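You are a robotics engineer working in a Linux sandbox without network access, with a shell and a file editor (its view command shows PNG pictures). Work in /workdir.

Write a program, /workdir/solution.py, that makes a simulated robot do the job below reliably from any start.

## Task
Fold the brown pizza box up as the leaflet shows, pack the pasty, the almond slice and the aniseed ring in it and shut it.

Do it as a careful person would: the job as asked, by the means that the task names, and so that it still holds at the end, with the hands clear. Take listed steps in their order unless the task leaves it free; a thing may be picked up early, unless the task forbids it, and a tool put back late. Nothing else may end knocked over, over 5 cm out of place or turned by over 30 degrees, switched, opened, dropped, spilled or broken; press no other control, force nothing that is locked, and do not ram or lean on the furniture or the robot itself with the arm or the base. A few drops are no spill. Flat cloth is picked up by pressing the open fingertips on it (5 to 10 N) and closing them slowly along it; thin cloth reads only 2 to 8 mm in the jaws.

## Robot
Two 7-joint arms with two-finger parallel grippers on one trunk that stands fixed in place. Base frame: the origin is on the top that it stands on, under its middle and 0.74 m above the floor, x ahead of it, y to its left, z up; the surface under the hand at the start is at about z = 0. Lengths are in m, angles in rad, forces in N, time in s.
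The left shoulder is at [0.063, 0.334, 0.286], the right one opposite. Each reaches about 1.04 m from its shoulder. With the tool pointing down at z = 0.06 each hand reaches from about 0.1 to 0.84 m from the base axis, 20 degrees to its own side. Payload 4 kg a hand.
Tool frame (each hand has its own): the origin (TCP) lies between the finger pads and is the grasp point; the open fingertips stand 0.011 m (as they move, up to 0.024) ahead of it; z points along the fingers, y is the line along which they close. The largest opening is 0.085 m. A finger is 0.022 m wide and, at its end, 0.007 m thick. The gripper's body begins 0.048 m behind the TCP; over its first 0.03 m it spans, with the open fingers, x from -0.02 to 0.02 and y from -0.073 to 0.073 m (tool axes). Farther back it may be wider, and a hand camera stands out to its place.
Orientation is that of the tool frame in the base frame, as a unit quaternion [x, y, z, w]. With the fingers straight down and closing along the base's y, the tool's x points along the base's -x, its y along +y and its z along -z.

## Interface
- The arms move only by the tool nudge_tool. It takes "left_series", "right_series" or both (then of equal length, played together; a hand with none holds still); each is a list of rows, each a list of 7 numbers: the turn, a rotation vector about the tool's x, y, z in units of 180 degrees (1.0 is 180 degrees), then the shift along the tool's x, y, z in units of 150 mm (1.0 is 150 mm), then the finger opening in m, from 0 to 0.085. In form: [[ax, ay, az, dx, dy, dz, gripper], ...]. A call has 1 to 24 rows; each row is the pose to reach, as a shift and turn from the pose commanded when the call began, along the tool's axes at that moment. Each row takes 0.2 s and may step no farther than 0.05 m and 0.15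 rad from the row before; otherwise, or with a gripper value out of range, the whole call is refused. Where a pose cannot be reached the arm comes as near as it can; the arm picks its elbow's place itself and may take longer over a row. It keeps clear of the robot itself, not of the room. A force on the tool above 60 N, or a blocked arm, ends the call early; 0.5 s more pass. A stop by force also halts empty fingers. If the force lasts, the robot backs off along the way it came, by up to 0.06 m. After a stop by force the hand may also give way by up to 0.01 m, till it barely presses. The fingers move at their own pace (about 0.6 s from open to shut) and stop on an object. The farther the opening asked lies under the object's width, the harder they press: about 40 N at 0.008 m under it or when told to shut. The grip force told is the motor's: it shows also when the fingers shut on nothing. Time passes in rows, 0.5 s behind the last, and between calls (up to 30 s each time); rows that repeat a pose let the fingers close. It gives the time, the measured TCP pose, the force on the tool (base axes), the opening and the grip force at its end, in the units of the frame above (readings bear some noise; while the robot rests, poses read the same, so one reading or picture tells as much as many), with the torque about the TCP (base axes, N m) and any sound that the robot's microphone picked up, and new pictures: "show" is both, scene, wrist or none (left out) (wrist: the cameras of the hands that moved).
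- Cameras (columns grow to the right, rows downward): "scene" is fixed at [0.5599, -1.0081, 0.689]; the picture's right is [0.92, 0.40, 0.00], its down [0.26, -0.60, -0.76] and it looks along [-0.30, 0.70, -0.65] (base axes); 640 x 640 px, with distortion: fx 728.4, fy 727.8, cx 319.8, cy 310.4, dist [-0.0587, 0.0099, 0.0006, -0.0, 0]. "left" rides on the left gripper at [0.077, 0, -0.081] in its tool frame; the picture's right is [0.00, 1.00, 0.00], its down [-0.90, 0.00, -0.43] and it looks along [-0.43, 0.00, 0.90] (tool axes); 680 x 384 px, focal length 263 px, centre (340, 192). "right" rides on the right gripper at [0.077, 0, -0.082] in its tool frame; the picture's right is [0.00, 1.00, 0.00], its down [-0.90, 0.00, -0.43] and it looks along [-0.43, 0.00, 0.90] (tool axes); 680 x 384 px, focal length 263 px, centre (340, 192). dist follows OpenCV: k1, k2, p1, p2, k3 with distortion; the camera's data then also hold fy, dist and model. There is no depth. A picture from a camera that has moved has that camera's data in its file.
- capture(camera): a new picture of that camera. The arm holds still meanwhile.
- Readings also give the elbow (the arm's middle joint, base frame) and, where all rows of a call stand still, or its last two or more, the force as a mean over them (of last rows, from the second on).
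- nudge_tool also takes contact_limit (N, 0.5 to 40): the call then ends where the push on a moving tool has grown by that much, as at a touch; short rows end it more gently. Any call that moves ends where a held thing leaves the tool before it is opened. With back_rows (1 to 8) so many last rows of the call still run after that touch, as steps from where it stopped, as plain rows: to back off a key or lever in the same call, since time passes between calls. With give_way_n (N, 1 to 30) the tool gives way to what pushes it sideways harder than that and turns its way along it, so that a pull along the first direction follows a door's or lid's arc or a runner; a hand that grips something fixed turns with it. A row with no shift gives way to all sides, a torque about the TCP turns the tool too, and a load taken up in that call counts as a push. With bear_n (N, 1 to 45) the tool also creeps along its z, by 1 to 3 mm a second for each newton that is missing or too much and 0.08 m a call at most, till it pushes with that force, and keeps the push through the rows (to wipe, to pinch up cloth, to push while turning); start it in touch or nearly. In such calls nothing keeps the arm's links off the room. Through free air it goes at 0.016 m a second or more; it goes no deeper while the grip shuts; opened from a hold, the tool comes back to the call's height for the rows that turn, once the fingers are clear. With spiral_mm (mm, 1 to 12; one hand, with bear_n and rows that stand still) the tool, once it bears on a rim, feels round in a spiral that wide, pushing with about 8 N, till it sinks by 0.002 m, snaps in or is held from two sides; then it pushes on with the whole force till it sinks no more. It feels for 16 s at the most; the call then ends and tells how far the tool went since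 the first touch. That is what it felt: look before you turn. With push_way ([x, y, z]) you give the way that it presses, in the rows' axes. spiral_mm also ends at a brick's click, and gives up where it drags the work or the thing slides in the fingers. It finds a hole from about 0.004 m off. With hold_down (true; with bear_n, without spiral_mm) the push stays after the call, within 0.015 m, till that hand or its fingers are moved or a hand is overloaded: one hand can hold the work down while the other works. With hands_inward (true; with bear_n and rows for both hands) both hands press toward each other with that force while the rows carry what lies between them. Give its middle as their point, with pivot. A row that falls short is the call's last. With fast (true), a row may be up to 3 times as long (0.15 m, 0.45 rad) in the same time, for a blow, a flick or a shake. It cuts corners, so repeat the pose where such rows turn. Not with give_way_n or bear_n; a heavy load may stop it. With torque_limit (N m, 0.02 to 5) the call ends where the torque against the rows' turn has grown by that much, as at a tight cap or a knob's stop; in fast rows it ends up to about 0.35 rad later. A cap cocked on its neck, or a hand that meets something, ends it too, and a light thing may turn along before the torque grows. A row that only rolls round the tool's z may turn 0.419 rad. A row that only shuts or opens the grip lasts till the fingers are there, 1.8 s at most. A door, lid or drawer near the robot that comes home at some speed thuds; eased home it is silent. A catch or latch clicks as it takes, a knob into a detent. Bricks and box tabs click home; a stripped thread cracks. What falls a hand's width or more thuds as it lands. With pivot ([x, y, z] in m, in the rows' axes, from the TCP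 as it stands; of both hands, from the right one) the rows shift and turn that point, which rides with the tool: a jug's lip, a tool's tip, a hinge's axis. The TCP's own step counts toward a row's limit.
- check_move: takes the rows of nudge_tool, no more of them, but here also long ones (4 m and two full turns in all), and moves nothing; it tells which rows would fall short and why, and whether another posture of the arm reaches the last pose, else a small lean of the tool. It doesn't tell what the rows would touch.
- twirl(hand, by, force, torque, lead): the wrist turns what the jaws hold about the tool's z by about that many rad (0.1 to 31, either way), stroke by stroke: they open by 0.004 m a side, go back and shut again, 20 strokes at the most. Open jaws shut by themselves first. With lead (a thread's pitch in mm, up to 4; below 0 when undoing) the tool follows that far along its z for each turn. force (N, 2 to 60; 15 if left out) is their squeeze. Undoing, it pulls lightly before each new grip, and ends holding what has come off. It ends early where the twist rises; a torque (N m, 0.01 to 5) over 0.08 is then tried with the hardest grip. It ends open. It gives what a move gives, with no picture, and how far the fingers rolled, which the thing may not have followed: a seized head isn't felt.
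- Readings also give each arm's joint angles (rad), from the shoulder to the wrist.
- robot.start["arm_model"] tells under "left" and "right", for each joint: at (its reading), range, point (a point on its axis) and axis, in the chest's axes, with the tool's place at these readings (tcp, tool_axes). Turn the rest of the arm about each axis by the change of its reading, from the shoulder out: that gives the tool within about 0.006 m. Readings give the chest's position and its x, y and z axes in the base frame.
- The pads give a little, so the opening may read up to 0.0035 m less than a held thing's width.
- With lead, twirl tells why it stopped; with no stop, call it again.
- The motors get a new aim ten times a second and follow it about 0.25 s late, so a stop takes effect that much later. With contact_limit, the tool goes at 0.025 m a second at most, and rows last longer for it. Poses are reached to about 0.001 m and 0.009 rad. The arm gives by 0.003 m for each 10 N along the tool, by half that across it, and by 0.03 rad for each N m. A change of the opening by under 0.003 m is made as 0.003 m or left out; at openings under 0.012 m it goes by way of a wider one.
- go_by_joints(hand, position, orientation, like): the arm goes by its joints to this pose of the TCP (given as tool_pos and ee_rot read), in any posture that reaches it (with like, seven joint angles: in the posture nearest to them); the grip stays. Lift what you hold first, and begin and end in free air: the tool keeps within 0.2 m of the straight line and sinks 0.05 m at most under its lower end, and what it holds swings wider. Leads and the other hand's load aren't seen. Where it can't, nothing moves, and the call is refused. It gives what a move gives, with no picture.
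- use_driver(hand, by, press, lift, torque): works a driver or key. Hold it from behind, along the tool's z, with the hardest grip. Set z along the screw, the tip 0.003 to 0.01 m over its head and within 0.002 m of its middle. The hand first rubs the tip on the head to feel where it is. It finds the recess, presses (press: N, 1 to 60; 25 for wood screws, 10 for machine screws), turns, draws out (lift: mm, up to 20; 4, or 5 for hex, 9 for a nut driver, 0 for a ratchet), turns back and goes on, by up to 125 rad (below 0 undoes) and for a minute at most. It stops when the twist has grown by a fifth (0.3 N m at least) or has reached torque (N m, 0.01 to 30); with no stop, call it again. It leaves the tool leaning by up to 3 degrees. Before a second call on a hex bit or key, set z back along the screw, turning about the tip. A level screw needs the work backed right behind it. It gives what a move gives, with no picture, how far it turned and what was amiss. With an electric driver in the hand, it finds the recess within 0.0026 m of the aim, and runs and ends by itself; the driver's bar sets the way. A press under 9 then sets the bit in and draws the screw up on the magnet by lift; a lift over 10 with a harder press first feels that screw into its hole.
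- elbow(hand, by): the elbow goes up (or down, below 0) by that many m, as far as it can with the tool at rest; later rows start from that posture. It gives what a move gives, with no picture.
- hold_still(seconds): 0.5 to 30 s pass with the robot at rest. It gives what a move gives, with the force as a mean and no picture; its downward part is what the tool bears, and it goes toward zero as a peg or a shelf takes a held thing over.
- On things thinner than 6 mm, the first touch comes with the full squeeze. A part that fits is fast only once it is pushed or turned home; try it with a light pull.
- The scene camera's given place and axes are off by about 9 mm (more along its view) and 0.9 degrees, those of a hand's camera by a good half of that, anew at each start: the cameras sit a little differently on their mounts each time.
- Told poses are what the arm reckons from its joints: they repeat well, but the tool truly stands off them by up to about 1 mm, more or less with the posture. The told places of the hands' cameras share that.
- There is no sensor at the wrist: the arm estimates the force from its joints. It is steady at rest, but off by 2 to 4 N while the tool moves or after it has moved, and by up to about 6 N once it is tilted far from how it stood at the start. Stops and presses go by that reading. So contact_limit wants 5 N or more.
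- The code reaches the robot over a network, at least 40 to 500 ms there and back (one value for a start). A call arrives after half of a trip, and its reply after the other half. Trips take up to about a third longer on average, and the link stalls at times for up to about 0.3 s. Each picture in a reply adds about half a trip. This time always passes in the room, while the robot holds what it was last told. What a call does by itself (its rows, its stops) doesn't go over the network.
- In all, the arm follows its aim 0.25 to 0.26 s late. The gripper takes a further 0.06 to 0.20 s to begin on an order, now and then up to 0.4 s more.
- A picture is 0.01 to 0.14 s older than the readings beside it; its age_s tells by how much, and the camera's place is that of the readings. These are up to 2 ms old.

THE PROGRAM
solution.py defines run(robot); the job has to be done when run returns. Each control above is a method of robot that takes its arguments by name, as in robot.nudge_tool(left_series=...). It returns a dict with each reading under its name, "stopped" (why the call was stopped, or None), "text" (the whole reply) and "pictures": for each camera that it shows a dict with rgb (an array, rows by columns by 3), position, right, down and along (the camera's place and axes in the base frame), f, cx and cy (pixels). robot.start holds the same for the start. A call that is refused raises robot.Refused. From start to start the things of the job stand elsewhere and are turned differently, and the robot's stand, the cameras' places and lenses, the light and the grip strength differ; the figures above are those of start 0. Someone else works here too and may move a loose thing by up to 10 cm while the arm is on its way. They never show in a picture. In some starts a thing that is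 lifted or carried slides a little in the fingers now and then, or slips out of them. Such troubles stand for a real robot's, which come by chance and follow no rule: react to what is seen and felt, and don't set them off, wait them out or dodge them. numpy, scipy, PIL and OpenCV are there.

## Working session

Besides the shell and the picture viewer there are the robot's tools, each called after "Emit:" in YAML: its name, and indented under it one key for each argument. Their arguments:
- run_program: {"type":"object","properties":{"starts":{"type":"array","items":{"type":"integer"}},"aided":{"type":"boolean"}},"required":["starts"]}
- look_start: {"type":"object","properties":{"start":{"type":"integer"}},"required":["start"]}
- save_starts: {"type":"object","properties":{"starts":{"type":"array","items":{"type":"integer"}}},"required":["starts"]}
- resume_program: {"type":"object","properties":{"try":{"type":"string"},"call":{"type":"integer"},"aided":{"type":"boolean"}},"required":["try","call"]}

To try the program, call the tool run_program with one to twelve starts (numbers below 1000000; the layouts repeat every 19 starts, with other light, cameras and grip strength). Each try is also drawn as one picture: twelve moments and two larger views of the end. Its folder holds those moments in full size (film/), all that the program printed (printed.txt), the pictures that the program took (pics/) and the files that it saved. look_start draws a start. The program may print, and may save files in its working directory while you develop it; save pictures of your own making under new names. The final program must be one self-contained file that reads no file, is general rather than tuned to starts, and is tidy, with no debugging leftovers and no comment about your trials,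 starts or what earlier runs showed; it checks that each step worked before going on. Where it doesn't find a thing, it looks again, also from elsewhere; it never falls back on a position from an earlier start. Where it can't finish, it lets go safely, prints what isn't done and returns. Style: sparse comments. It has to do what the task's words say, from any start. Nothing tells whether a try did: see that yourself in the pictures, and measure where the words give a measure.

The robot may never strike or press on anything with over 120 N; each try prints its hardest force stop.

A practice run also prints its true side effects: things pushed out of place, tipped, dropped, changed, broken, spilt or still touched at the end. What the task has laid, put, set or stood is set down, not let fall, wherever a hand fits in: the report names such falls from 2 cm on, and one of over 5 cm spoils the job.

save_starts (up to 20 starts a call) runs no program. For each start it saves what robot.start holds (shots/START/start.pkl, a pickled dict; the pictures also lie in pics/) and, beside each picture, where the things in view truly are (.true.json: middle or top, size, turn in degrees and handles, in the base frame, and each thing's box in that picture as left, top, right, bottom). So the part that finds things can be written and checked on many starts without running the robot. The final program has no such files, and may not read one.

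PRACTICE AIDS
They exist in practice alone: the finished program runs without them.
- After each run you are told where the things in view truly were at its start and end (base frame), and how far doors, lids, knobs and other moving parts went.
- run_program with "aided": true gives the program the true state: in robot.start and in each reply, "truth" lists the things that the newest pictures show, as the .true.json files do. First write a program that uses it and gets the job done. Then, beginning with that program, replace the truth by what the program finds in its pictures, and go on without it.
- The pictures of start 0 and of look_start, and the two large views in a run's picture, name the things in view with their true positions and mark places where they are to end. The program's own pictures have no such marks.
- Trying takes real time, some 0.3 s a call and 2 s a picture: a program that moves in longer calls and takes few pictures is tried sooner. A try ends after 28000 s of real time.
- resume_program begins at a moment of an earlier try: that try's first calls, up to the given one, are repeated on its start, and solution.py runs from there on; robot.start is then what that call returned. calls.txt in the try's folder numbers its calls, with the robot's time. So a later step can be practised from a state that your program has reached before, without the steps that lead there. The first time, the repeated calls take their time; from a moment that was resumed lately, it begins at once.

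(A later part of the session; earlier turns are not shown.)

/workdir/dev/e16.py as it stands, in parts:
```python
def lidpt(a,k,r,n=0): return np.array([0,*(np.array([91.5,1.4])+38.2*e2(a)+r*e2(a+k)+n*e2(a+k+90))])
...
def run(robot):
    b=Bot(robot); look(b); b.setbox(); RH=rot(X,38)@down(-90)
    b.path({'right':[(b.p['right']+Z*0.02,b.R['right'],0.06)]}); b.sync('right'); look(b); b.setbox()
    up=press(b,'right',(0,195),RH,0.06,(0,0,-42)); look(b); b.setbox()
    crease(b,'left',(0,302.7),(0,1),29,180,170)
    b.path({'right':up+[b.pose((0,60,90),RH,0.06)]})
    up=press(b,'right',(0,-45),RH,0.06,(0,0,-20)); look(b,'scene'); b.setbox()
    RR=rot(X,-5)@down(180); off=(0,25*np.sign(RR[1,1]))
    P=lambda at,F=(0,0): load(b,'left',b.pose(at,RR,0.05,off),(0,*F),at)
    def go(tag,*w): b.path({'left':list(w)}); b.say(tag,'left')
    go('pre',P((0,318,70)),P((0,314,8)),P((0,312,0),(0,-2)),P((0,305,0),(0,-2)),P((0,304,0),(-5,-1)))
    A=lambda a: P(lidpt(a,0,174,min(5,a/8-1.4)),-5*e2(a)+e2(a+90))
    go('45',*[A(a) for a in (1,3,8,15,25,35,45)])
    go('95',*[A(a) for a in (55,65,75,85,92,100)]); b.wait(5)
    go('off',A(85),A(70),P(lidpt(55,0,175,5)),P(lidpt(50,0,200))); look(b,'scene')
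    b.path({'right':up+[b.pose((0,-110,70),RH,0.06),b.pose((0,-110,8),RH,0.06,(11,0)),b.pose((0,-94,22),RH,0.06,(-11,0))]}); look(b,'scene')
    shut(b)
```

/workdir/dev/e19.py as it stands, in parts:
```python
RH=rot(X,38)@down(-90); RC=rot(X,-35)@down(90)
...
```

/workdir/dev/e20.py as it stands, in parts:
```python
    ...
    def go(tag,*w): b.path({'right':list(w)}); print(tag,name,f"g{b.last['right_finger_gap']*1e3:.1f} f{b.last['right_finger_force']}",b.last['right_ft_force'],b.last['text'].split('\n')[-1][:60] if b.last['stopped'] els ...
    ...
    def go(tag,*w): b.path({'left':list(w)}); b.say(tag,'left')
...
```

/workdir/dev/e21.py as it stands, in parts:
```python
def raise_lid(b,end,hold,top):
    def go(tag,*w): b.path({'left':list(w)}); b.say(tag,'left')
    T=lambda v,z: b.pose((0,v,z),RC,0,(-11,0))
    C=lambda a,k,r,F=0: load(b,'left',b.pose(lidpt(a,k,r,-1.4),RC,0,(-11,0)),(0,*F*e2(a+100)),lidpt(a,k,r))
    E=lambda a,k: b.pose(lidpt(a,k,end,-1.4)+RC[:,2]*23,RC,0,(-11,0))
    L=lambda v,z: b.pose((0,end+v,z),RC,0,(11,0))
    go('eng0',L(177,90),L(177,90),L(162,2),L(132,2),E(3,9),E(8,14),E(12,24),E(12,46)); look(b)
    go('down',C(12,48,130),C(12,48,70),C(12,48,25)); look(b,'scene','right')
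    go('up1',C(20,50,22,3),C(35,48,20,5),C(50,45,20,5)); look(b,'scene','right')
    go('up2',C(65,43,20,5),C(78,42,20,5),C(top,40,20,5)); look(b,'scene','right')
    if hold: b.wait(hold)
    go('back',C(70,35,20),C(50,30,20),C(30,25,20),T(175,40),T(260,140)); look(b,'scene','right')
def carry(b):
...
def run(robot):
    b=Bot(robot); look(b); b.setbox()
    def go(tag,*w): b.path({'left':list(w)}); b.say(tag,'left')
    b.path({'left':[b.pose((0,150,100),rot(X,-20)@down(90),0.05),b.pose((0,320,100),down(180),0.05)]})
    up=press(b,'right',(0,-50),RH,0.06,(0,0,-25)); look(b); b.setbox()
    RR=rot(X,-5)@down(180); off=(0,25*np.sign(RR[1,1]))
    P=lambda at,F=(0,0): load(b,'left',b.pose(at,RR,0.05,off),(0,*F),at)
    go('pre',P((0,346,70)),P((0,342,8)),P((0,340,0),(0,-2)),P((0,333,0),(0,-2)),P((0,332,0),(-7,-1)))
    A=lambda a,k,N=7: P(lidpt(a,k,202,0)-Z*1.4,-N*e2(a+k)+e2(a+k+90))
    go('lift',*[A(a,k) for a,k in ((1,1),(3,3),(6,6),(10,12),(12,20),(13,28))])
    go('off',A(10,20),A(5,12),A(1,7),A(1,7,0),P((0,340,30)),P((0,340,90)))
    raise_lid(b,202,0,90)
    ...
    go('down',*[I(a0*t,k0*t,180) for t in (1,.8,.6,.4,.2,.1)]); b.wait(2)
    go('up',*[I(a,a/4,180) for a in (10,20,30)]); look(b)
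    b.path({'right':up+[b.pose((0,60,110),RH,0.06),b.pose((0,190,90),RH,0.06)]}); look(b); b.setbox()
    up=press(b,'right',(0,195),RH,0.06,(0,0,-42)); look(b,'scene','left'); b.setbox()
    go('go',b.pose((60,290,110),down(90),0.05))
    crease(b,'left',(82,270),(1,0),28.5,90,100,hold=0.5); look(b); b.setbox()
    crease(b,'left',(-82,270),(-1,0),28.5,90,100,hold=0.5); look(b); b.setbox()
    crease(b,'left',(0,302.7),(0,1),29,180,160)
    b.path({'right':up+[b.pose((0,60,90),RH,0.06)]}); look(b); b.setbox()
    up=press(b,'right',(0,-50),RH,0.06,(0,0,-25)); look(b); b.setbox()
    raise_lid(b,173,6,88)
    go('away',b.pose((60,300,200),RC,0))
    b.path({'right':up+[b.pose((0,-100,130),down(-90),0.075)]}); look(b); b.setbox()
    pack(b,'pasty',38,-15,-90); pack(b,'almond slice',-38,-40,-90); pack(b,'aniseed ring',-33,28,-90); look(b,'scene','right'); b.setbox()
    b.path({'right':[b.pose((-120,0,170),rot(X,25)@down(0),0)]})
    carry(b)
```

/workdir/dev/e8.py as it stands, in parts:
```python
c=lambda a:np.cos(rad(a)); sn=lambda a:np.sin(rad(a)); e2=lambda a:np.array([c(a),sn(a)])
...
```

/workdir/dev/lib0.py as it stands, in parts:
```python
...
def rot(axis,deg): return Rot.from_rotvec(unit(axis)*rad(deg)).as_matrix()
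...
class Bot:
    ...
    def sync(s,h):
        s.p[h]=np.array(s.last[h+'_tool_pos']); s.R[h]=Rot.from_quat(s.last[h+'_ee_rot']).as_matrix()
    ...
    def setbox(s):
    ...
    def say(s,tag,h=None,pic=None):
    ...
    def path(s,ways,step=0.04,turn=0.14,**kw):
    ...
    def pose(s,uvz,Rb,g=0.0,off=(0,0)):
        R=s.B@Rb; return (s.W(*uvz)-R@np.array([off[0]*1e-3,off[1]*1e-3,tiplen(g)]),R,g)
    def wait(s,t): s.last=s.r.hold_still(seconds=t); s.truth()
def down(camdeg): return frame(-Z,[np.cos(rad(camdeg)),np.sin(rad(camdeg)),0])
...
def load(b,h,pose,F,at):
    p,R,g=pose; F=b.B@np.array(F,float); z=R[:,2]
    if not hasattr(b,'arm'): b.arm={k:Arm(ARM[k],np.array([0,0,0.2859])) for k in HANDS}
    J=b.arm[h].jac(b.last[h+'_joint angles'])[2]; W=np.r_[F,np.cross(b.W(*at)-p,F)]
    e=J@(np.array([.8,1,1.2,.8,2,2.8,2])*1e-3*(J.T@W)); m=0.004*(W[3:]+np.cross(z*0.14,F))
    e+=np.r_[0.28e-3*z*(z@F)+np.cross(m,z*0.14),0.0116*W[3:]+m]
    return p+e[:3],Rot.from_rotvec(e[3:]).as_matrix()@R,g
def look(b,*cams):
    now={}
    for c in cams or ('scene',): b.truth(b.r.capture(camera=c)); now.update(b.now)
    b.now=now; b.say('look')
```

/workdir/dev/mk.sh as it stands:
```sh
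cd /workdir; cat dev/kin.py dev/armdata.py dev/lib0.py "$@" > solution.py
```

View /workdir/pics/a.png

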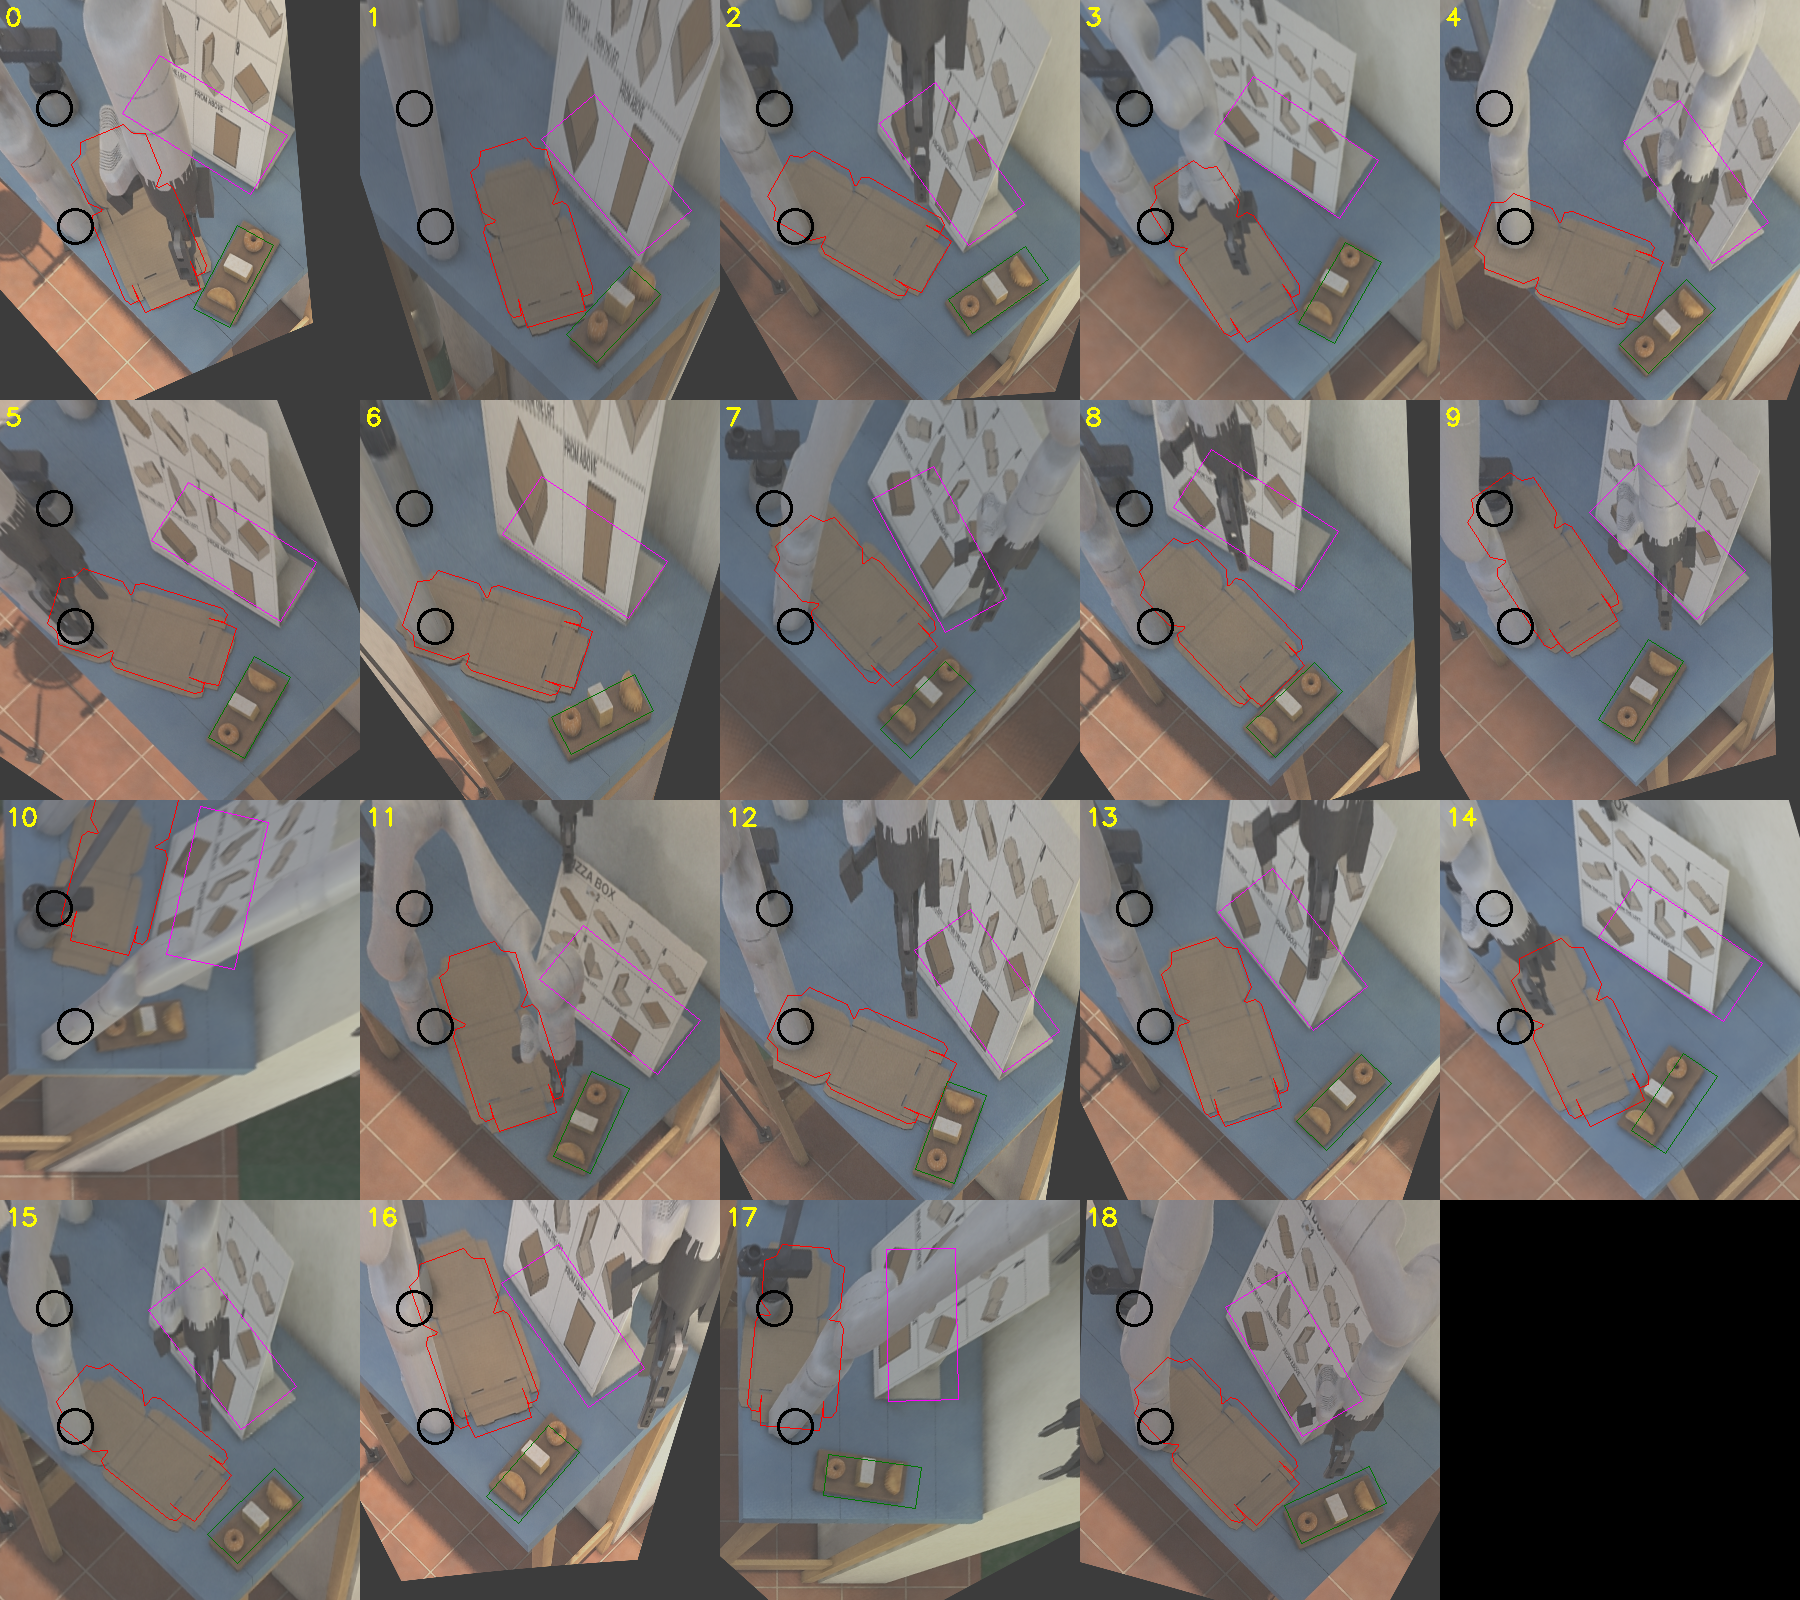

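```bash
cd /workdir; python3 - <<'E'
import cv2,numpy as np,glob
fs=[f for f in sorted(glob.glob('runs/031_start0/pics/*scene.png')) if '000_' not in f]
o=[]
for f in fs[:3]:
    i=cv2.imread(f)[130:560,190:450]; i=cv2.convertScaleAbs(cv2.resize(i,None,fx=2,fy=2,interpolation=cv2.INTER_CUBIC),alpha=1.3,beta=10); o.append(i)
cv2.imwrite('pics/a.png',np.hstack(o))
E
```

```text
(no output)
```

View /workdir/pics/a.png

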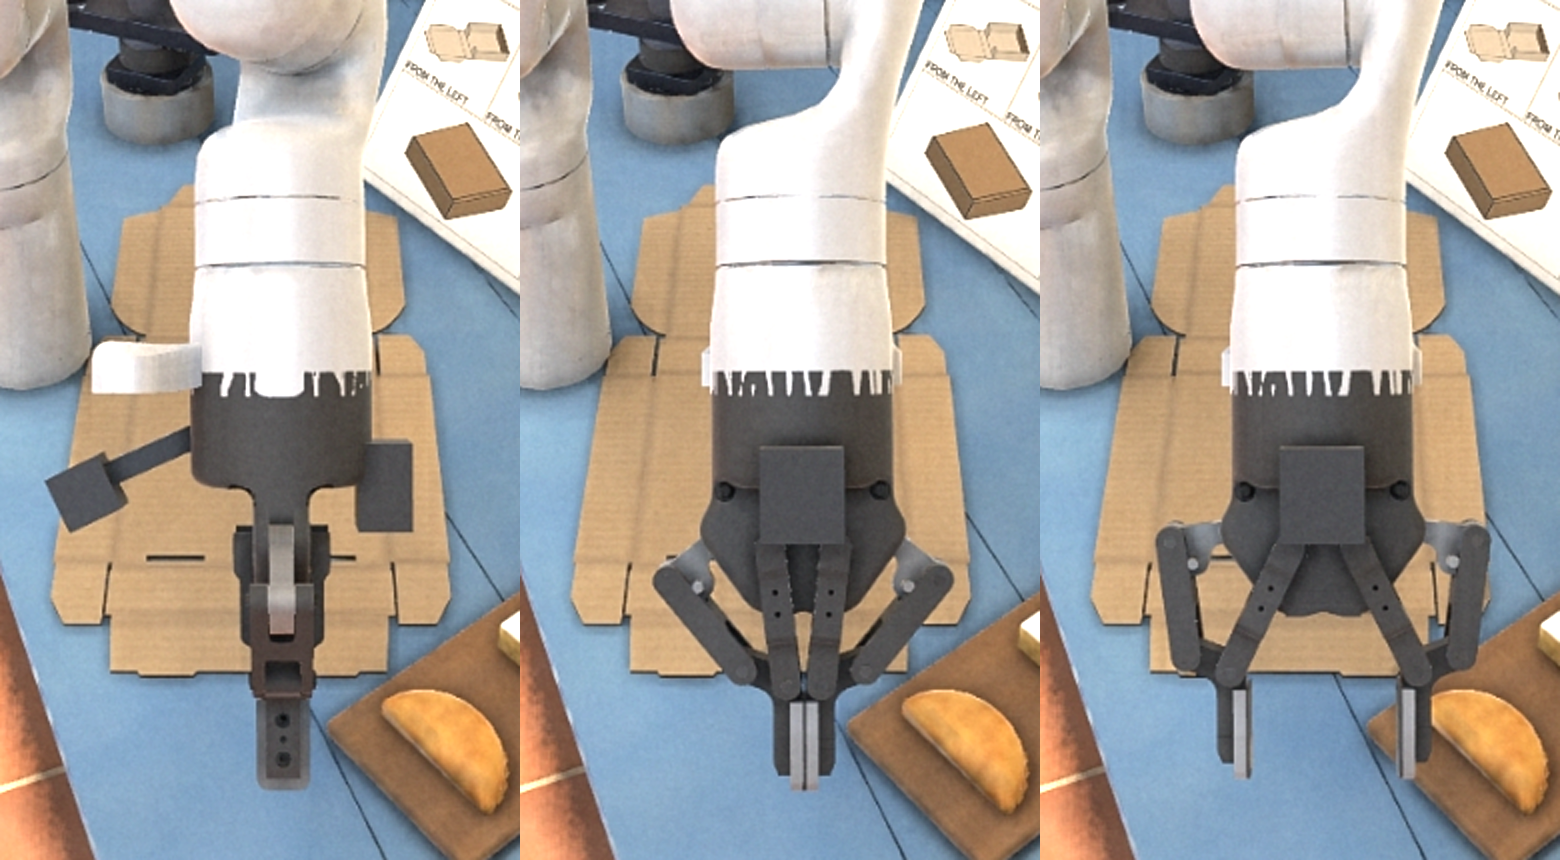

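```bash
cd /workdir
python3 - <<'E'
s=open('dev/e21.py').read()
s=s.replace("b.pose(lidpt(a,k,r,-1.4),RC,0,(-11,0)),(0,*F*e2(a+100))","b.pose(lidpt(a,k,r,-1.4),rot(X,-45)@down(90),0,(-11,0)),(0,*F*e2(a+100))")
s=s.replace("go('down',C(12,48,130),C(12,48,70),C(12,48,25))","go('down',C(10,56,end-25),C(8,68,end-25),C(5,71,end-112),C(8,60,25))")
s=s.replace("C(20,50,22,3),C(35,48,20,5)","C(20,56,22,3),C(35,50,20,5)").replace("C(30,25,20),T(175,40),T(260,140)","C(30,25,20),C(10,30,50),T(260,140)")
open('dev/e21.py','w').write(s)
E
sh dev/mk.sh dev/e3.py dev/e8.py dev/e10.py dev/e12.py dev/e15.py dev/e16.py dev/e19.py dev/e20.py dev/e21.py
```

```text
(no output)
```

Emit:
resume_program:
  try: "022_start1"
  call: 94
  aided: true

```text
start 1: the program crashed; ended at 285 s after 65 calls; force stops 0; side effects: bake box is still touched; bake box flap is still touched; bake box roll is still touched; bake box right side is still touched; picture: runs/032_start1/film.png
truly, at the start (base frame, m): brown pizza box middle [0.345, -0.419, 0.002], turned 17.0 degrees; pasty middle [0.609, -0.513, 0.023], turned 137.0 degrees; brown pizza box inside top [0.344, -0.417, 0.003], turned 17.0 degrees; almond slice middle [0.553, -0.574, 0.023], turned 137.0 degrees; aniseed ring middle [0.495, -0.637, 0.022], turned 137.0 degrees; brown pizza box inner wall middle [0.391, -0.567, 0.002], turned to 0.0 degrees (shut 90.0, open 0.0); baking board middle [0.553, -0.574, 0.006], turned 137.0 degrees; brown pizza box wall top middle [0.384, -0.546, 0.002], turned to 0.0 degrees (shut 90.0, open 0.0); brown pizza box right front ear middle [0.478, -0.494, 0.002], turned to 0.0 degrees (shut 90.0, open 0.0); brown pizza box front wall middle [0.377, -0.525, 0.002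], turned to -0.0 degrees (shut 90.0, open 0.0); brown pizza box lid flap middle [0.251, -0.116, 0.002], turned to 0.0 degrees (shut 90.0, open 0.0); brown pizza box right lid wing middle [0.372, -0.181, 0.002], turned to 0.0 degrees (shut 90.0, open 0.0); brown pizza box leaflet middle [0.563, -0.186, 0.133], turned -50.0 degrees; brown pizza box left front ear middle [0.277, -0.557, 0.002], turned to 0.0 degrees (shut 90.0, open 0.0); brown pizza box right side middle [0.446, -0.387, 0.002], turned to 0.0 degrees (shut 90.0, open 0.0); brown pizza box lid middle [0.28, -0.212, 0.002], turned to 0.0 degrees (shut 90.0, open 0.0)
truly, at the end (base frame, m): brown pizza box middle [0.327, -0.404, 0.017], turned 9.0 degrees; pasty middle [0.609, -0.513, 0.023], turned 137.0 degrees; almond slice middle [0.553, -0.574, 0.023], turned 137.0 degrees; aniseed ring middle [0.495, -0.637, 0.022], turned 137.0 degrees; brown pizza box lid flap middle [0.271, -0.108, 0.092], turned to 43.1 degrees (shut 90.0, open 0.0); brown pizza box inner wall middle [0.337, -0.489, 0.033], turned to 86.9 degrees (shut 90.0, open 0.0); brown pizza box wall top middle [0.336, -0.494, 0.051], turned to 92.0 degrees (shut 90.0, open 0.0); brown pizza box front wall middle [0.339, -0.496, 0.032], turned to 89.1 degrees (shut 90.0, open 0.0); brown pizza box right side middle [0.409, -0.392, 0.048], turned to 89.0 degrees (shut 90.0, open 0.0); brown pizza box left side middle [0.24, -0.418, 0.024], turned to 90.7 degrees (shut 90.0, open 0.0); brown pizza box lid middle [0.29, -0.196, 0.053], turned to 7.5 degrees (shut 90.0, open 0.0); brown pizza box right lid wing middle [0.377, -0.183, 0.077], turned to 52.7 degrees (shut 90.0, open 0.0); brown pizza box right back ear middle [0.374, -0.307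, 0.048], turned to 87.0 degrees (shut 90.0, open 0.0); brown pizza box left lid wing middle [0.2, -0.21, 0.052], turned to 52.0 degrees (shut 90.0, open 0.0); brown pizza box left back ear middle [0.247, -0.326, 0.03], turned to 84.8 degrees (shut 90.0, open 0.0); brown pizza box back wall middle [0.309, -0.295, 0.024], turned to 8.1 degrees (shut 90.0, open 0.0)
truly, parts that move: brown pizza box inner wall turns from 90 (shut) to 0 (open) degrees: 0 at the start, 0 to 86.9 on the way, 86.9 at the end; brown pizza box wall top turns from 90 (shut) to 0 (open) degrees: 0 at the start, 0 to 93.9 on the way, 92 at the end; brown pizza box right front ear turns from 90 (shut) to 0 (open) degrees: 0 at the start, 0 to 0 on the way, 0 at the end; brown pizza box front wall turns from 90 (shut) to 0 (open) degrees: -0 at the start, -0 to 89.2 on the way, 89.1 at the end; brown pizza box lid flap turns from 90 (shut) to 0 (open) degrees: 0 at the start, 0 to 159.9 on the way, 43.1 at the end; brown pizza box right lid wing turns from 90 (shut) to 0 (open) degrees: 0 at the start, 0 to 100.8 on the way, 52.7 at the end; brown pizza box left front ear turns from 90 (shut) to 0 (open) degrees: 0 at the start, 0 to 0 on the way, 0 at the end; brown pizza box right side turns from 90 (shut) to 0 (open) degrees: 0 at the start, 0 to 90.6 on the way, 89 at the end
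0.2 1.2] g51.6
237s off: rw=53 box[ 0.2 -0.1 29. ] y18.0 t13 | l tip[ 76.7 269.9  72.4] F[-0.1  0.4 -1.9] g50.4
241s pre:  box[-0.4  0.4 29. ] y18.0 t13 | l tip[-86.  270.1   3.4] F[-16.3   1.2   1.5] g52.8
243s lift: lw=42 box[-0.4  0.4 29. ] y17.0 t13 | l tip[-76.3 270.3  22.2] F[-16.    2.1   3.5] g52.8
248s 85: lw=82 box[-0.4  0.4 29. ] y17.0 t13 | l tip[-59.9 270.   24.2] F[-8.1  1.3  0.8] g51.6
249s top: lw=98 box[-0.4  0.4 29. ] y17.0 t13 | l tip[-53.1 269.9  22.4] F[-5.8 -0.3  1.1] g51.6
253s off: lw=52 box[-0.4  0.4 29. ] y17.0 t13 | l tip[-77.6 269.   71.5] F[-0.2 -0.4  0.5] g50.4
258s pre:  box[-0.  0. 29.] y17.0 t13 | l tip[  0.  302.5   3.4] F[-2.2 11.5  3.9] g52.0
260s lift: flap=41 box[-0.  0. 29.] y17.0 t13 | l tip[ -0.1 295.   21.8] F[-0.4 13.7  2.1] g52.0
264s 85: flap=81 box[-0.3 -1.  29. ] y17.0 t13 | l tip[ -0.8 278.5  25.8] F[-2.1  5.3  1.5] g51.2
266s top: flap=158 box[-0.3 -1.  29. ] y17.0 t13 | l tip[ -0.4 257.    8.9] F[-0.1  0.4  5.3] g51.2
274s off: flap=94 box[-0.3 -1.  29. ] y17.0 t13 | l tip[ -0.4 297.8  71.2] F[ 0.1 -0.6 -1.7] g50.4
278s look: lid=14 box[-0.3 -4.1  2. ] y17.0 t0
281s hold:  box[-0.4 -0.1  2. ] y17.0 t0 | r tip[  0.7 -40.7   8.9] F[-0.1  2.8 24.8] g61.2
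285s STOP: iw=87 wt=92 rs=89 bw=8 lid=6 flap=44 box[-12.   26.6  18. ] y8.0 t8 | l tip[ 30.4 328.5 100.3] F[ 4.7 -2.1  0. ] g27.9 stops so far: 1 stopped in row 14 (left hand): the arm was blocked; the commanded pose is now the measured one
Traceback (most recent call last):
  File "solution.py", line 416, in run
    raise_lid(b,173,6,88)
    ~~~~~~~~~^^^^^^^^^^^^
  File "solution.py", line 367, in raise_lid
    go('eng0',L(177,90),L(177,90),L(162,2),L(132,2),E(3,9),E(8,14),E(12,24),E(12,46)); look(b)
    ~~^^^^^^^^^^^^^^^^^^^^^^^^^^^^^^^^^^^^^^^^^^^^^^^^^^^^^^^^^^^^^^^^^^^^^^^^^^^^^^^
  File "solution.py", line 362, in go
    def go(tag,*w): b.path({'left':list(w)}); b.say(tag,'left')
                    ~~~~~~^^^^^^^^^^^^^^^^^^
  File "solution.py", line 90, in path
    if s.last['stopped'] and 'held thing left' not in s.last['text'] and 'contact_limit' not in kw: s.say('STOP',hs); raise SystemError
                                                                                                                      ^^^^^^^^^^^^^^^^^
SystemError
```

```bash
cd /workdir; head -26 runs/032_start1/printed.txt | tail -21 | cut -c1-150; grep " 27[34]\." runs/032_start1/calls.txt
python3 - <<'E'
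s=open('dev/e21.py').read()
i=s.index("    b.path({'left':[b.pose((0,150,100)"); j=s.index("    b.path({'right':up+[b.pose((0,60,90),RH,0.06)]})")
s=s[:i]+"""    go('away',b.pose((0,360,130),down(180),0.05))
    b.path({'right':[(b.p['right']+Z*0.016-b.V*0.009,b.R['right'],0.06),(b.p['right']+Z*0.08-b.V*0.009,b.R['right'],0.06)]},step=0.015); b.go('right',b.p['right']+Z*0.01,bear_n=1); up=[]
"""+s[j:]
s=s.replace("; b.go('right',b.p['right']+Z*0.01,bear_n=1)","; b.sync('right')")
open('dev/e23.py','w').write(s)
E
sh dev/mk.sh dev/e3.py dev/e8.py dev/e10.py dev/e12.py dev/e15.py dev/e16.py dev/e19.py dev/e20.py dev/e23.py
```

```text
193s eng0: lid=36 box[ 0.3 -1.1  2. ] y17.0 t0 | l tip[  0.6 233.2 155.4] F[ 0.7  1.1 -0.7] g0.0
196s down: bw=11 lid=54 box[ 0.3 -1.1  2. ] y17.0 t0 | l tip[  0.5 147.3  21.5] F[-0.8  1.4 -0.5] g0.0
198s up1: bw=44 lid=60 box[ 0.3 -1.1  2. ] y17.0 t0 | l tip[ -0.4 121.3  45.7] F[-2.9  3.1 -0.5] g0.0
200s up2: rbe=89 lbe=89 bw=82 lid=53 box[ 0.3 -1.1  1. ] y17.0 t0 | l tip[-0.7 84.2 51.9] F[-1.5  2.3  2.8] g0.0
203s back: rbe=87 lbe=85 bw=33 lid=31 box[ 0.3 -1.1  2. ] y17.0 t0 | l tip[  0.3 269.1 133.7] F[-1.3  0.3 -0.2] g0.0
206s over:  box[ 0.3 -1.1  2. ] y17.0 t0 | l tip[  0.6 169.4 201.4] F[-0.7  0.8  0.4] g0.0
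209s down: bw=0 lid=7 box[ 0.3 -1.1  2. ] y17.0 t0 | l tip[  0.9 298.6  31.5] F[-1.   0.4  1.1] g0.0
213s up: bw=3 lid=13 box[ 0.3 -1.1  2. ] y17.0 t0 | l tip[  0.3 257.  138.3] F[-2.   0.4 -1. ] g0.0
218s look: flap=1 box[ 0.3 -1.1  2. ] y17.0 t0
221s hold: lid=10 box[ 0.3  2.9 29. ] y17.0 t13 | r tip[ -0.6 204.4   8.6] F[ 0.9  2.2 39.5] g62.8
224s go:  box[ 0.2 -0.1 29. ] y17.0 t13 | l tip[ 59.9 290.2 110.1] F[-0.1  0.6 -0.8] g50.4
226s pre:  box[ 0.2 -0.1 29. ] y17.0 t13 | l tip[ 85.1 270.3   2.8] F[15.1  0.2  2.1] g52.4
228s lift: rw=40 box[ 0.2 -0.1 29. ] y18.0 t13 | l tip[ 75.7 271.5  21.7] F[17.6  0.1  4.7] g52.8
233s 85: rw=82 box[ 0.2 -0.1 29. ] y18.0 t13 | l tip[ 59.1 269.9  24.3] F[6.5 0.7 1.9] g51.6
234s top: rw=100 box[ 0.2 -0.1 29. ] y18.0 t13 | l tip[ 51.6 269.9  22.6] F[7.2 0.2 1.2] g51.6
237s off: rw=53 box[ 0.2 -0.1 29. ] y18.0 t13 | l tip[ 76.7 269.9  72.4] F[-0.1  0.4 -1.9] g50.4
241s pre:  box[-0.4  0.4 29. ] y18.0 t13 | l tip[-86.  270.1   3.4] F[-16.3   1.2   1.5] g52.8
243s lift: lw=42 box[-0.4  0.4 29. ] y17.0 t13 | l tip[-76.3 270.3  22.2] F[-16.    2.1   3.5] g52.8
248s 85: lw=82 box[-0.4  0.4 29. ] y17.0 t13 | l tip[-59.9 270.   24.2] F[-8.1  1.3  0.8] g51.6
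249s top: lw=98 box[-0.4  0.4 29. ] y17.0 t13 | l tip[-53.1 269.9  22.4] F[-5.8 -0.3  1.1] g51.6
253s off: lw=52 box[-0.4  0.4 29. ] y17.0 t13 | l tip[-77.6 269.   71.5] F[-0.2 -0.4  0.5] g50.4
152 274.1 s nudge_tool
```

Emit:
resume_program:
  try: "032_start1"
  call: 152
  aided: true

```text
start 1: the program ran to its end; ended at 408 s after 75 calls; force stops 0; side effects: none; picture: runs/033_start1/film.png
truly, at the start (base frame, m): brown pizza box middle [0.345, -0.419, 0.002], turned 17.0 degrees; pasty middle [0.609, -0.513, 0.023], turned 137.0 degrees; brown pizza box inside top [0.344, -0.417, 0.003], turned 17.0 degrees; almond slice middle [0.553, -0.574, 0.023], turned 137.0 degrees; aniseed ring middle [0.495, -0.637, 0.022], turned 137.0 degrees; brown pizza box inner wall middle [0.391, -0.567, 0.002], turned to 0.0 degrees (shut 90.0, open 0.0); baking board middle [0.553, -0.574, 0.006], turned 137.0 degrees; brown pizza box wall top middle [0.384, -0.546, 0.002], turned to 0.0 degrees (shut 90.0, open 0.0); brown pizza box right front ear middle [0.478, -0.494, 0.002], turned to 0.0 degrees (shut 90.0, open 0.0); brown pizza box front wall middle [0.377, -0.525, 0.002], turned to -0.0 degrees (shut 90.0, open 0.0); brown pizza box lid flap middle [0.251, -0.116, 0.002], turned to 0.0 degrees (shut 90.0, open 0.0); brown pizza box right lid wing middle [0.372, -0.181, 0.002], turned to 0.0 degrees (shut 90.0, open 0.0); brown pizza box leaflet middle [0.563, -0.186, 0.133], turned -50.0 degrees; brown pizza box left front ear middle [0.277, -0.557, 0.002], turned to 0.0 degrees (shut 90.0, open 0.0); brown pizza box right side middle [0.446, -0.387, 0.002], turned to 0.0 degrees (shut 90.0, open 0.0); brown pizza box lid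 middle [0.28, -0.212, 0.002], turned to 0.0 degrees (shut 90.0, open 0.0)
truly, at the end (base frame, m): brown pizza box middle [0.303, -0.472, 0.002], turned 46.0 degrees; pasty middle [0.34, -0.457, 0.014], turned 138.0 degrees; brown pizza box inside top [0.302, -0.471, 0.003], turned 46.0 degrees; almond slice middle [0.307, -0.53, 0.014], turned 137.0 degrees; aniseed ring middle [0.259, -0.48, 0.013], turned 137.0 degrees; brown pizza box right lid wing middle [0.27, -0.317, 0.113], turned to 58.3 degrees (shut 90.0, open 0.0); brown pizza box right side middle [0.363, -0.409, 0.021], turned to 89.4 degrees (shut 90.0, open 0.0); brown pizza box right back ear middle [0.284, -0.364, 0.021], turned to 87.1 degrees (shut 90.0, open 0.0); brown pizza box lid middle [0.2, -0.374, 0.108], turned to 41.2 degrees (shut 90.0, open 0.0); brown pizza box lid flap middle [0.197, -0.37, 0.194], turned to 94.4 degrees (shut 90.0, open 0.0); brown pizza box wall top middle [0.367, -0.533, 0.039], turned to 93.5 degrees (shut 90.0, open 0.0); brown pizza box left side middle [0.243, -0.535, 0.021], turned to 89.3 degrees (shut 90.0, open 0.0); brown pizza box inner wall middle [0.365, -0.531, 0.02], turned to 85.4 degrees (shut 90.0, open 0.0); brown pizza box front wall middle [0.37, -0.536, 0.021], turned to 89.2 degrees (shut 90.0, open 0.0); brown pizza box back wall middle [0.226, -0.398, 0.013], turned to 35.6 degrees (shut 90.0, open 0.0); brown pizza box left back ear middle [0.193, -0.457, 0.021], turned to 85.1 degrees (shut 90.0, open 0.0)
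truly, parts that move: brown pizza box inner wall turns from 90 (shut) to 0 (open) degrees: 0 at the start, 0 to 85.4 on the way, 85.4 at the end; brown pizza box wall top turns from 90 (shut) to 0 (open) degrees: 0 at the start, 0 to 93.9 on the way, 93.5 at the end; brown pizza box right front ear turns from 90 (shut) to 0 (open) degrees: 0 at the start, 0 to 0 on the way, 0 at the end; brown pizza box front wall turns from 90 (shut) to 0 (open) degrees: -0 at the start, -0 to 89.3 on the way, 89.2 at the end; brown pizza box lid flap turns from 90 (shut) to 0 (open) degrees: 0 at the start, 0 to 159.9 on the way, 94.4 at the end; brown pizza box right lid wing turns from 90 (shut) to 0 (open) degrees: 0 at the start, 0 to 108.3 on the way, 58.3 at the end; brown pizza box left front ear turns from 90 (shut) to 0 (open) degrees: 0 at the start, 0 to 0 on the way, 0 at the end; brown pizza box right side turns from 90 (shut) to 0 (open) degrees: 0 at the start, 0 to 91.8 on the way, 89.4 at the end
w=85 lid=45 box[ 0.3 -0.5  2. ] y17.0 t0 | l tip[ 1.6 87.9 50.4] F[-1.3  2.7  0.4] g0.0
308s back: rbe=87 lbe=86 bw=41 lid=27 box[ 0.3 -0.5  2. ] y17.0 t0 | l tip[  0.1 268.3 134.4] F[-2.1  1.7 -0.5] g0.0
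310s away:  box[ 0.3 -0.5  2. ] y17.0 t0 | l tip[ 60.  300.3 201. ] F[-1.3 -0.6 -1.3] g0.0
over pasty g75.7 f0.1 [-0.1, -0.5, -0.1] 
-1.4 pasty g36.4 f1.8 [-0.2, -0.3, -0.1] 
-2.1 pasty g36.0 f4.1 [-0.1, -0.4, -0.1] 
lift pasty g36.0 f4.2 [0.5, -0.1, -0.2] 
in pasty g36.0 f4.0 [1.7, 0.1, 0.6] 
open pasty g47.6 f0.1 [0.4, 0.3, -0.6] 
over almond slice g75.7 f0.1 [0.9, -0.2, -0.3] 
-1.4 almond slice g37.6 f3.1 [0.2, -0.6, 0.2] 
lift almond slice g37.6 f3.6 [0.0, 0.4, -0.9] 
in almond slice g37.6 f3.5 [-0.1, -0.8, -0.1] 
open almond slice g48.4 f0.0 [-0.2, -1.0, -0.7] 
over aniseed ring g75.1 f0.2 [-0.7, 0.0, 0.4] 
-1.4 aniseed ring g50.4 f2.5 [-0.5, 0.0, 0.3] 
-2.1 aniseed ring g50.1 f2.5 [-0.8, 0.0, 0.0] 
-3 aniseed ring g49.7 f4.3 [-0.6, -0.2, 0.0] 
lift aniseed ring g49.7 f3.7 [0.5, 0.8, -0.6] 
in aniseed ring g49.7 f3.5 [0.3, 0.2, 0.3] 
open aniseed ring g60.5 f0.0 [0.9, 0.5, -0.3] 
357s pre:  box[-0.  0.  2.] y17.0 t0 | l tip[127.2 150.5 149.8] F[-1.4  0.3  0.2] g0.0 | r tip[-126.8  159.4  149.8] F[ 0.6 -1.2  0. ] g0.0
359s tuck: rw=108 lw=96 box[ 1.  -0.3  2. ] y17.0 t0 | l tip[ 88.2 144.  151.6] F[ 8.  -1.2 -1.7] g0.0 | r tip[-90.2 154.9 151.1] F[-7.2  0.   1. ] g0.0
361s c1: bw=23 lid=77 rw=101 lw=98 box[  9.6 -56.4   2. ] y23.0 t0 | l tip[ 87.4   7.7 137.8] F[7.7 1.8 2.1] g0.0 | r tip[-89.   16.4 134.3] F[-4.9  0.6  2.5] g0.0
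363s c2: rbe=96 lbe=103 bw=36 lid=82 rw=95 lw=90 box[  4.7 -48.6   2. ] y27.0 t0 | l tip[ 83.7 -38.2  90.3] F[5.1 0.7 0.1] g0.0 | r tip[-88.3 -28.9  89. ] F[-2.9  0.3  0.9] g0.0
364s c3: rbe=89 lbe=88 lid=77 rw=93 box[  3.4 -46.1   2. ] y27.0 t0 | l tip[ 81.8 -48.8  67.5] F[ 3.3 -0.2  0.6] g0.0 | r tip[-86.9 -39.7  66.3] F[-2.  -1.   2.2] g0.0
365s c4: rbe=93 lbe=92 rw=87 lw=88 box[  1.8 -44.6   2. ] y27.0 t0 | l tip[ 80.8 -53.7  45.2] F[2.7 1.  0.4] g0.0 | r tip[-86.3 -44.2  42.6] F[-0.4 -1.7  0.1] g0.0
367s rel: rw=85 lw=85 box[  5.  -47.7   2. ] y26.0 t0 | l tip[112.3 -53.3  84.1] F[ 0.3  0.2 -0.5] g0.0 | r tip[-112.8  -43.7   82.3] F[ 0.7 -0.8 -0.2] g0.0
371s look: rbe=88 lbe=88 lid=76 box[  5.  -47.7   2. ] y26.0 t0
376s 82: lbe=85 lid=41 rw=58 lw=55 box[-55.1 -28.9   2. ] y46.0 t0 | l tip[ -0.3 -43.5  64.7] F[ 0.3 -0.2 -0.7] g0.0
377s 90:  box[-55.1 -28.9   2. ] y46.0 t0 | l tip[ -0.9 -41.2  35.3] F[-0.6 -1.5  0.3] g0.0
```

```bash
cd /workdir; grep " 35[0-7]\." runs/033_start1/calls.txt | tr '\n' ';'; python3 - <<'E'
import cv2,numpy as np,glob
fs=sorted(glob.glob('runs/033_start1/pics/*scene.png'))[-10:-4]
o=[cv2.convertScaleAbs(cv2.resize(cv2.imread(f)[250:480,170:410],None,fx=2,fy=2,interpolation=cv2.INTER_CUBIC),alpha=1.9) for f in fs]
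cv2.imwrite('pics/a.png',np.vstack([np.hstack(o[:3]),np.hstack(o[3:])]))
E
```

```text
201 351.9 s nudge_tool;202 357.3 s nudge_tool;203 357.5 s capture;
```

View /workdir/pics/a.png

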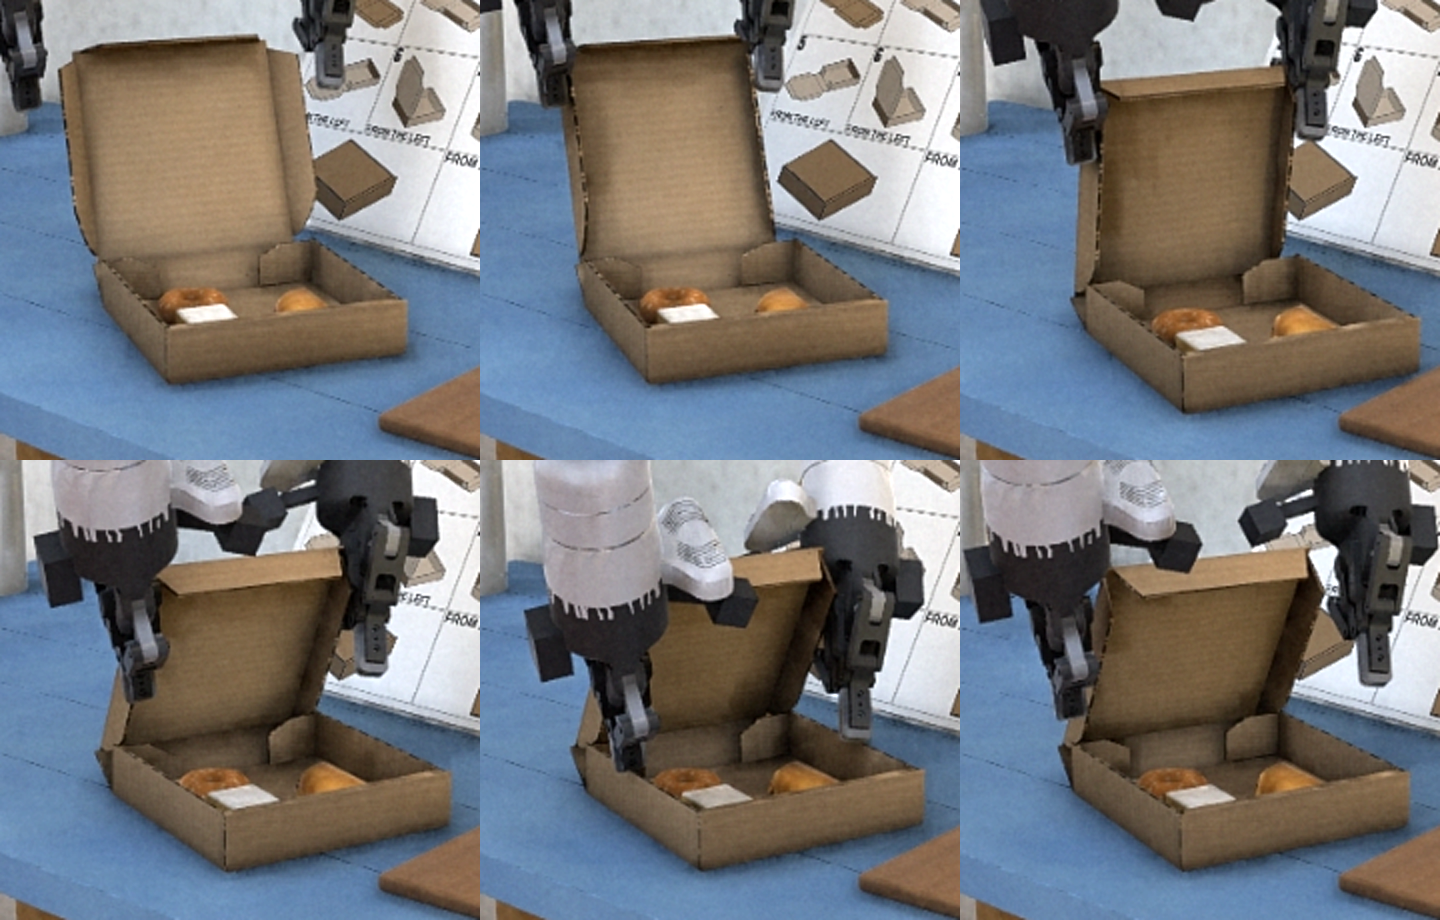

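```bash
cd /workdir
cat > dev/e24.py <<'E'
def carry(b):
    a0,k0=b.T['back wall']['now'],b.T['lid']['now']
    S={'left':1,'right':-1}
    def G(h,a,k,w,F=0,du=0,dv=0,dz=0):
        t=np.interp(a+k,[95,122],[0,30])
        R=rot(X,{'left':-60,'right':28}[h]+t)@rot(Y,16*S[h])@down(90+90*S[h])
        at=lidpt(a,k,141,19*sn(w))+X*S[h]*(83.4+19*c(w)+du)+Y*dv+Z*dz
        return load(b,h,b.pose(at,R,0,(11,0)),(-S[h]*F,0,0),at)
    def go(tag,*w): b.path({h:[G(h,*x) for x in w] for h in HANDS}); look(b,'scene'); b.say(tag,HANDS)
    go('pre',(a0,k0,55,0,25,0,70),(a0,k0,55,0,25))
    go('tuck',(a0,k0,55),(a0,k0,70,3),(a0,k0,85,6),(a0,k0,93,7))
    go('c0',*[(a0+(58-a0)*t,k0+(37-k0)*t,93,7) for t in (.33,.66,1)])
    go('c1',(67,42,93,7),(76,46,93,7))
    go('c2',(83,50,93,7),(90,55,93,7))
    go('c3',(90,65,93,7,0,-2),(90,75,93,7,0,-3))
    go('rel',(90,75,90,4,0,-3),(90,75,85,0,3,-3),(90,75,85,0,20,-3,40)); b.wait(3); look(b,'scene'); b.setbox()
    C2=lambda a,k,F=0: load(b,'left',b.pose(lidpt(a,k,128,-1.4),RC,0,(11,0)),(0,0,-F),lidpt(a,k,128))
    b.path({'right':[b.pose((-100,-120,150),rot(X,25)@down(0),0)]})
    b.path({'left':[b.pose((110,0,170),RC,0),C2(90,50),C2(90,75),C2(90,82)]}); b.say('82','left'); look(b)
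    b.path({'left':[C2(90,90,2),C2(90,90,10)]}); b.say('90','left'); b.wait(6); look(b)
    b.path({'left':[C2(90,90),C2(90,80),b.pose((0,0,130),RC,0)]}); look(b); b.wait(20); look(b,'scene','left','right')
def run(robot):
    b=Bot(robot); look(b); b.setbox(); carry(b)
E
sh dev/mk.sh dev/e3.py dev/e8.py dev/e16.py dev/e19.py dev/e24.py
```

```text
(no output)
```

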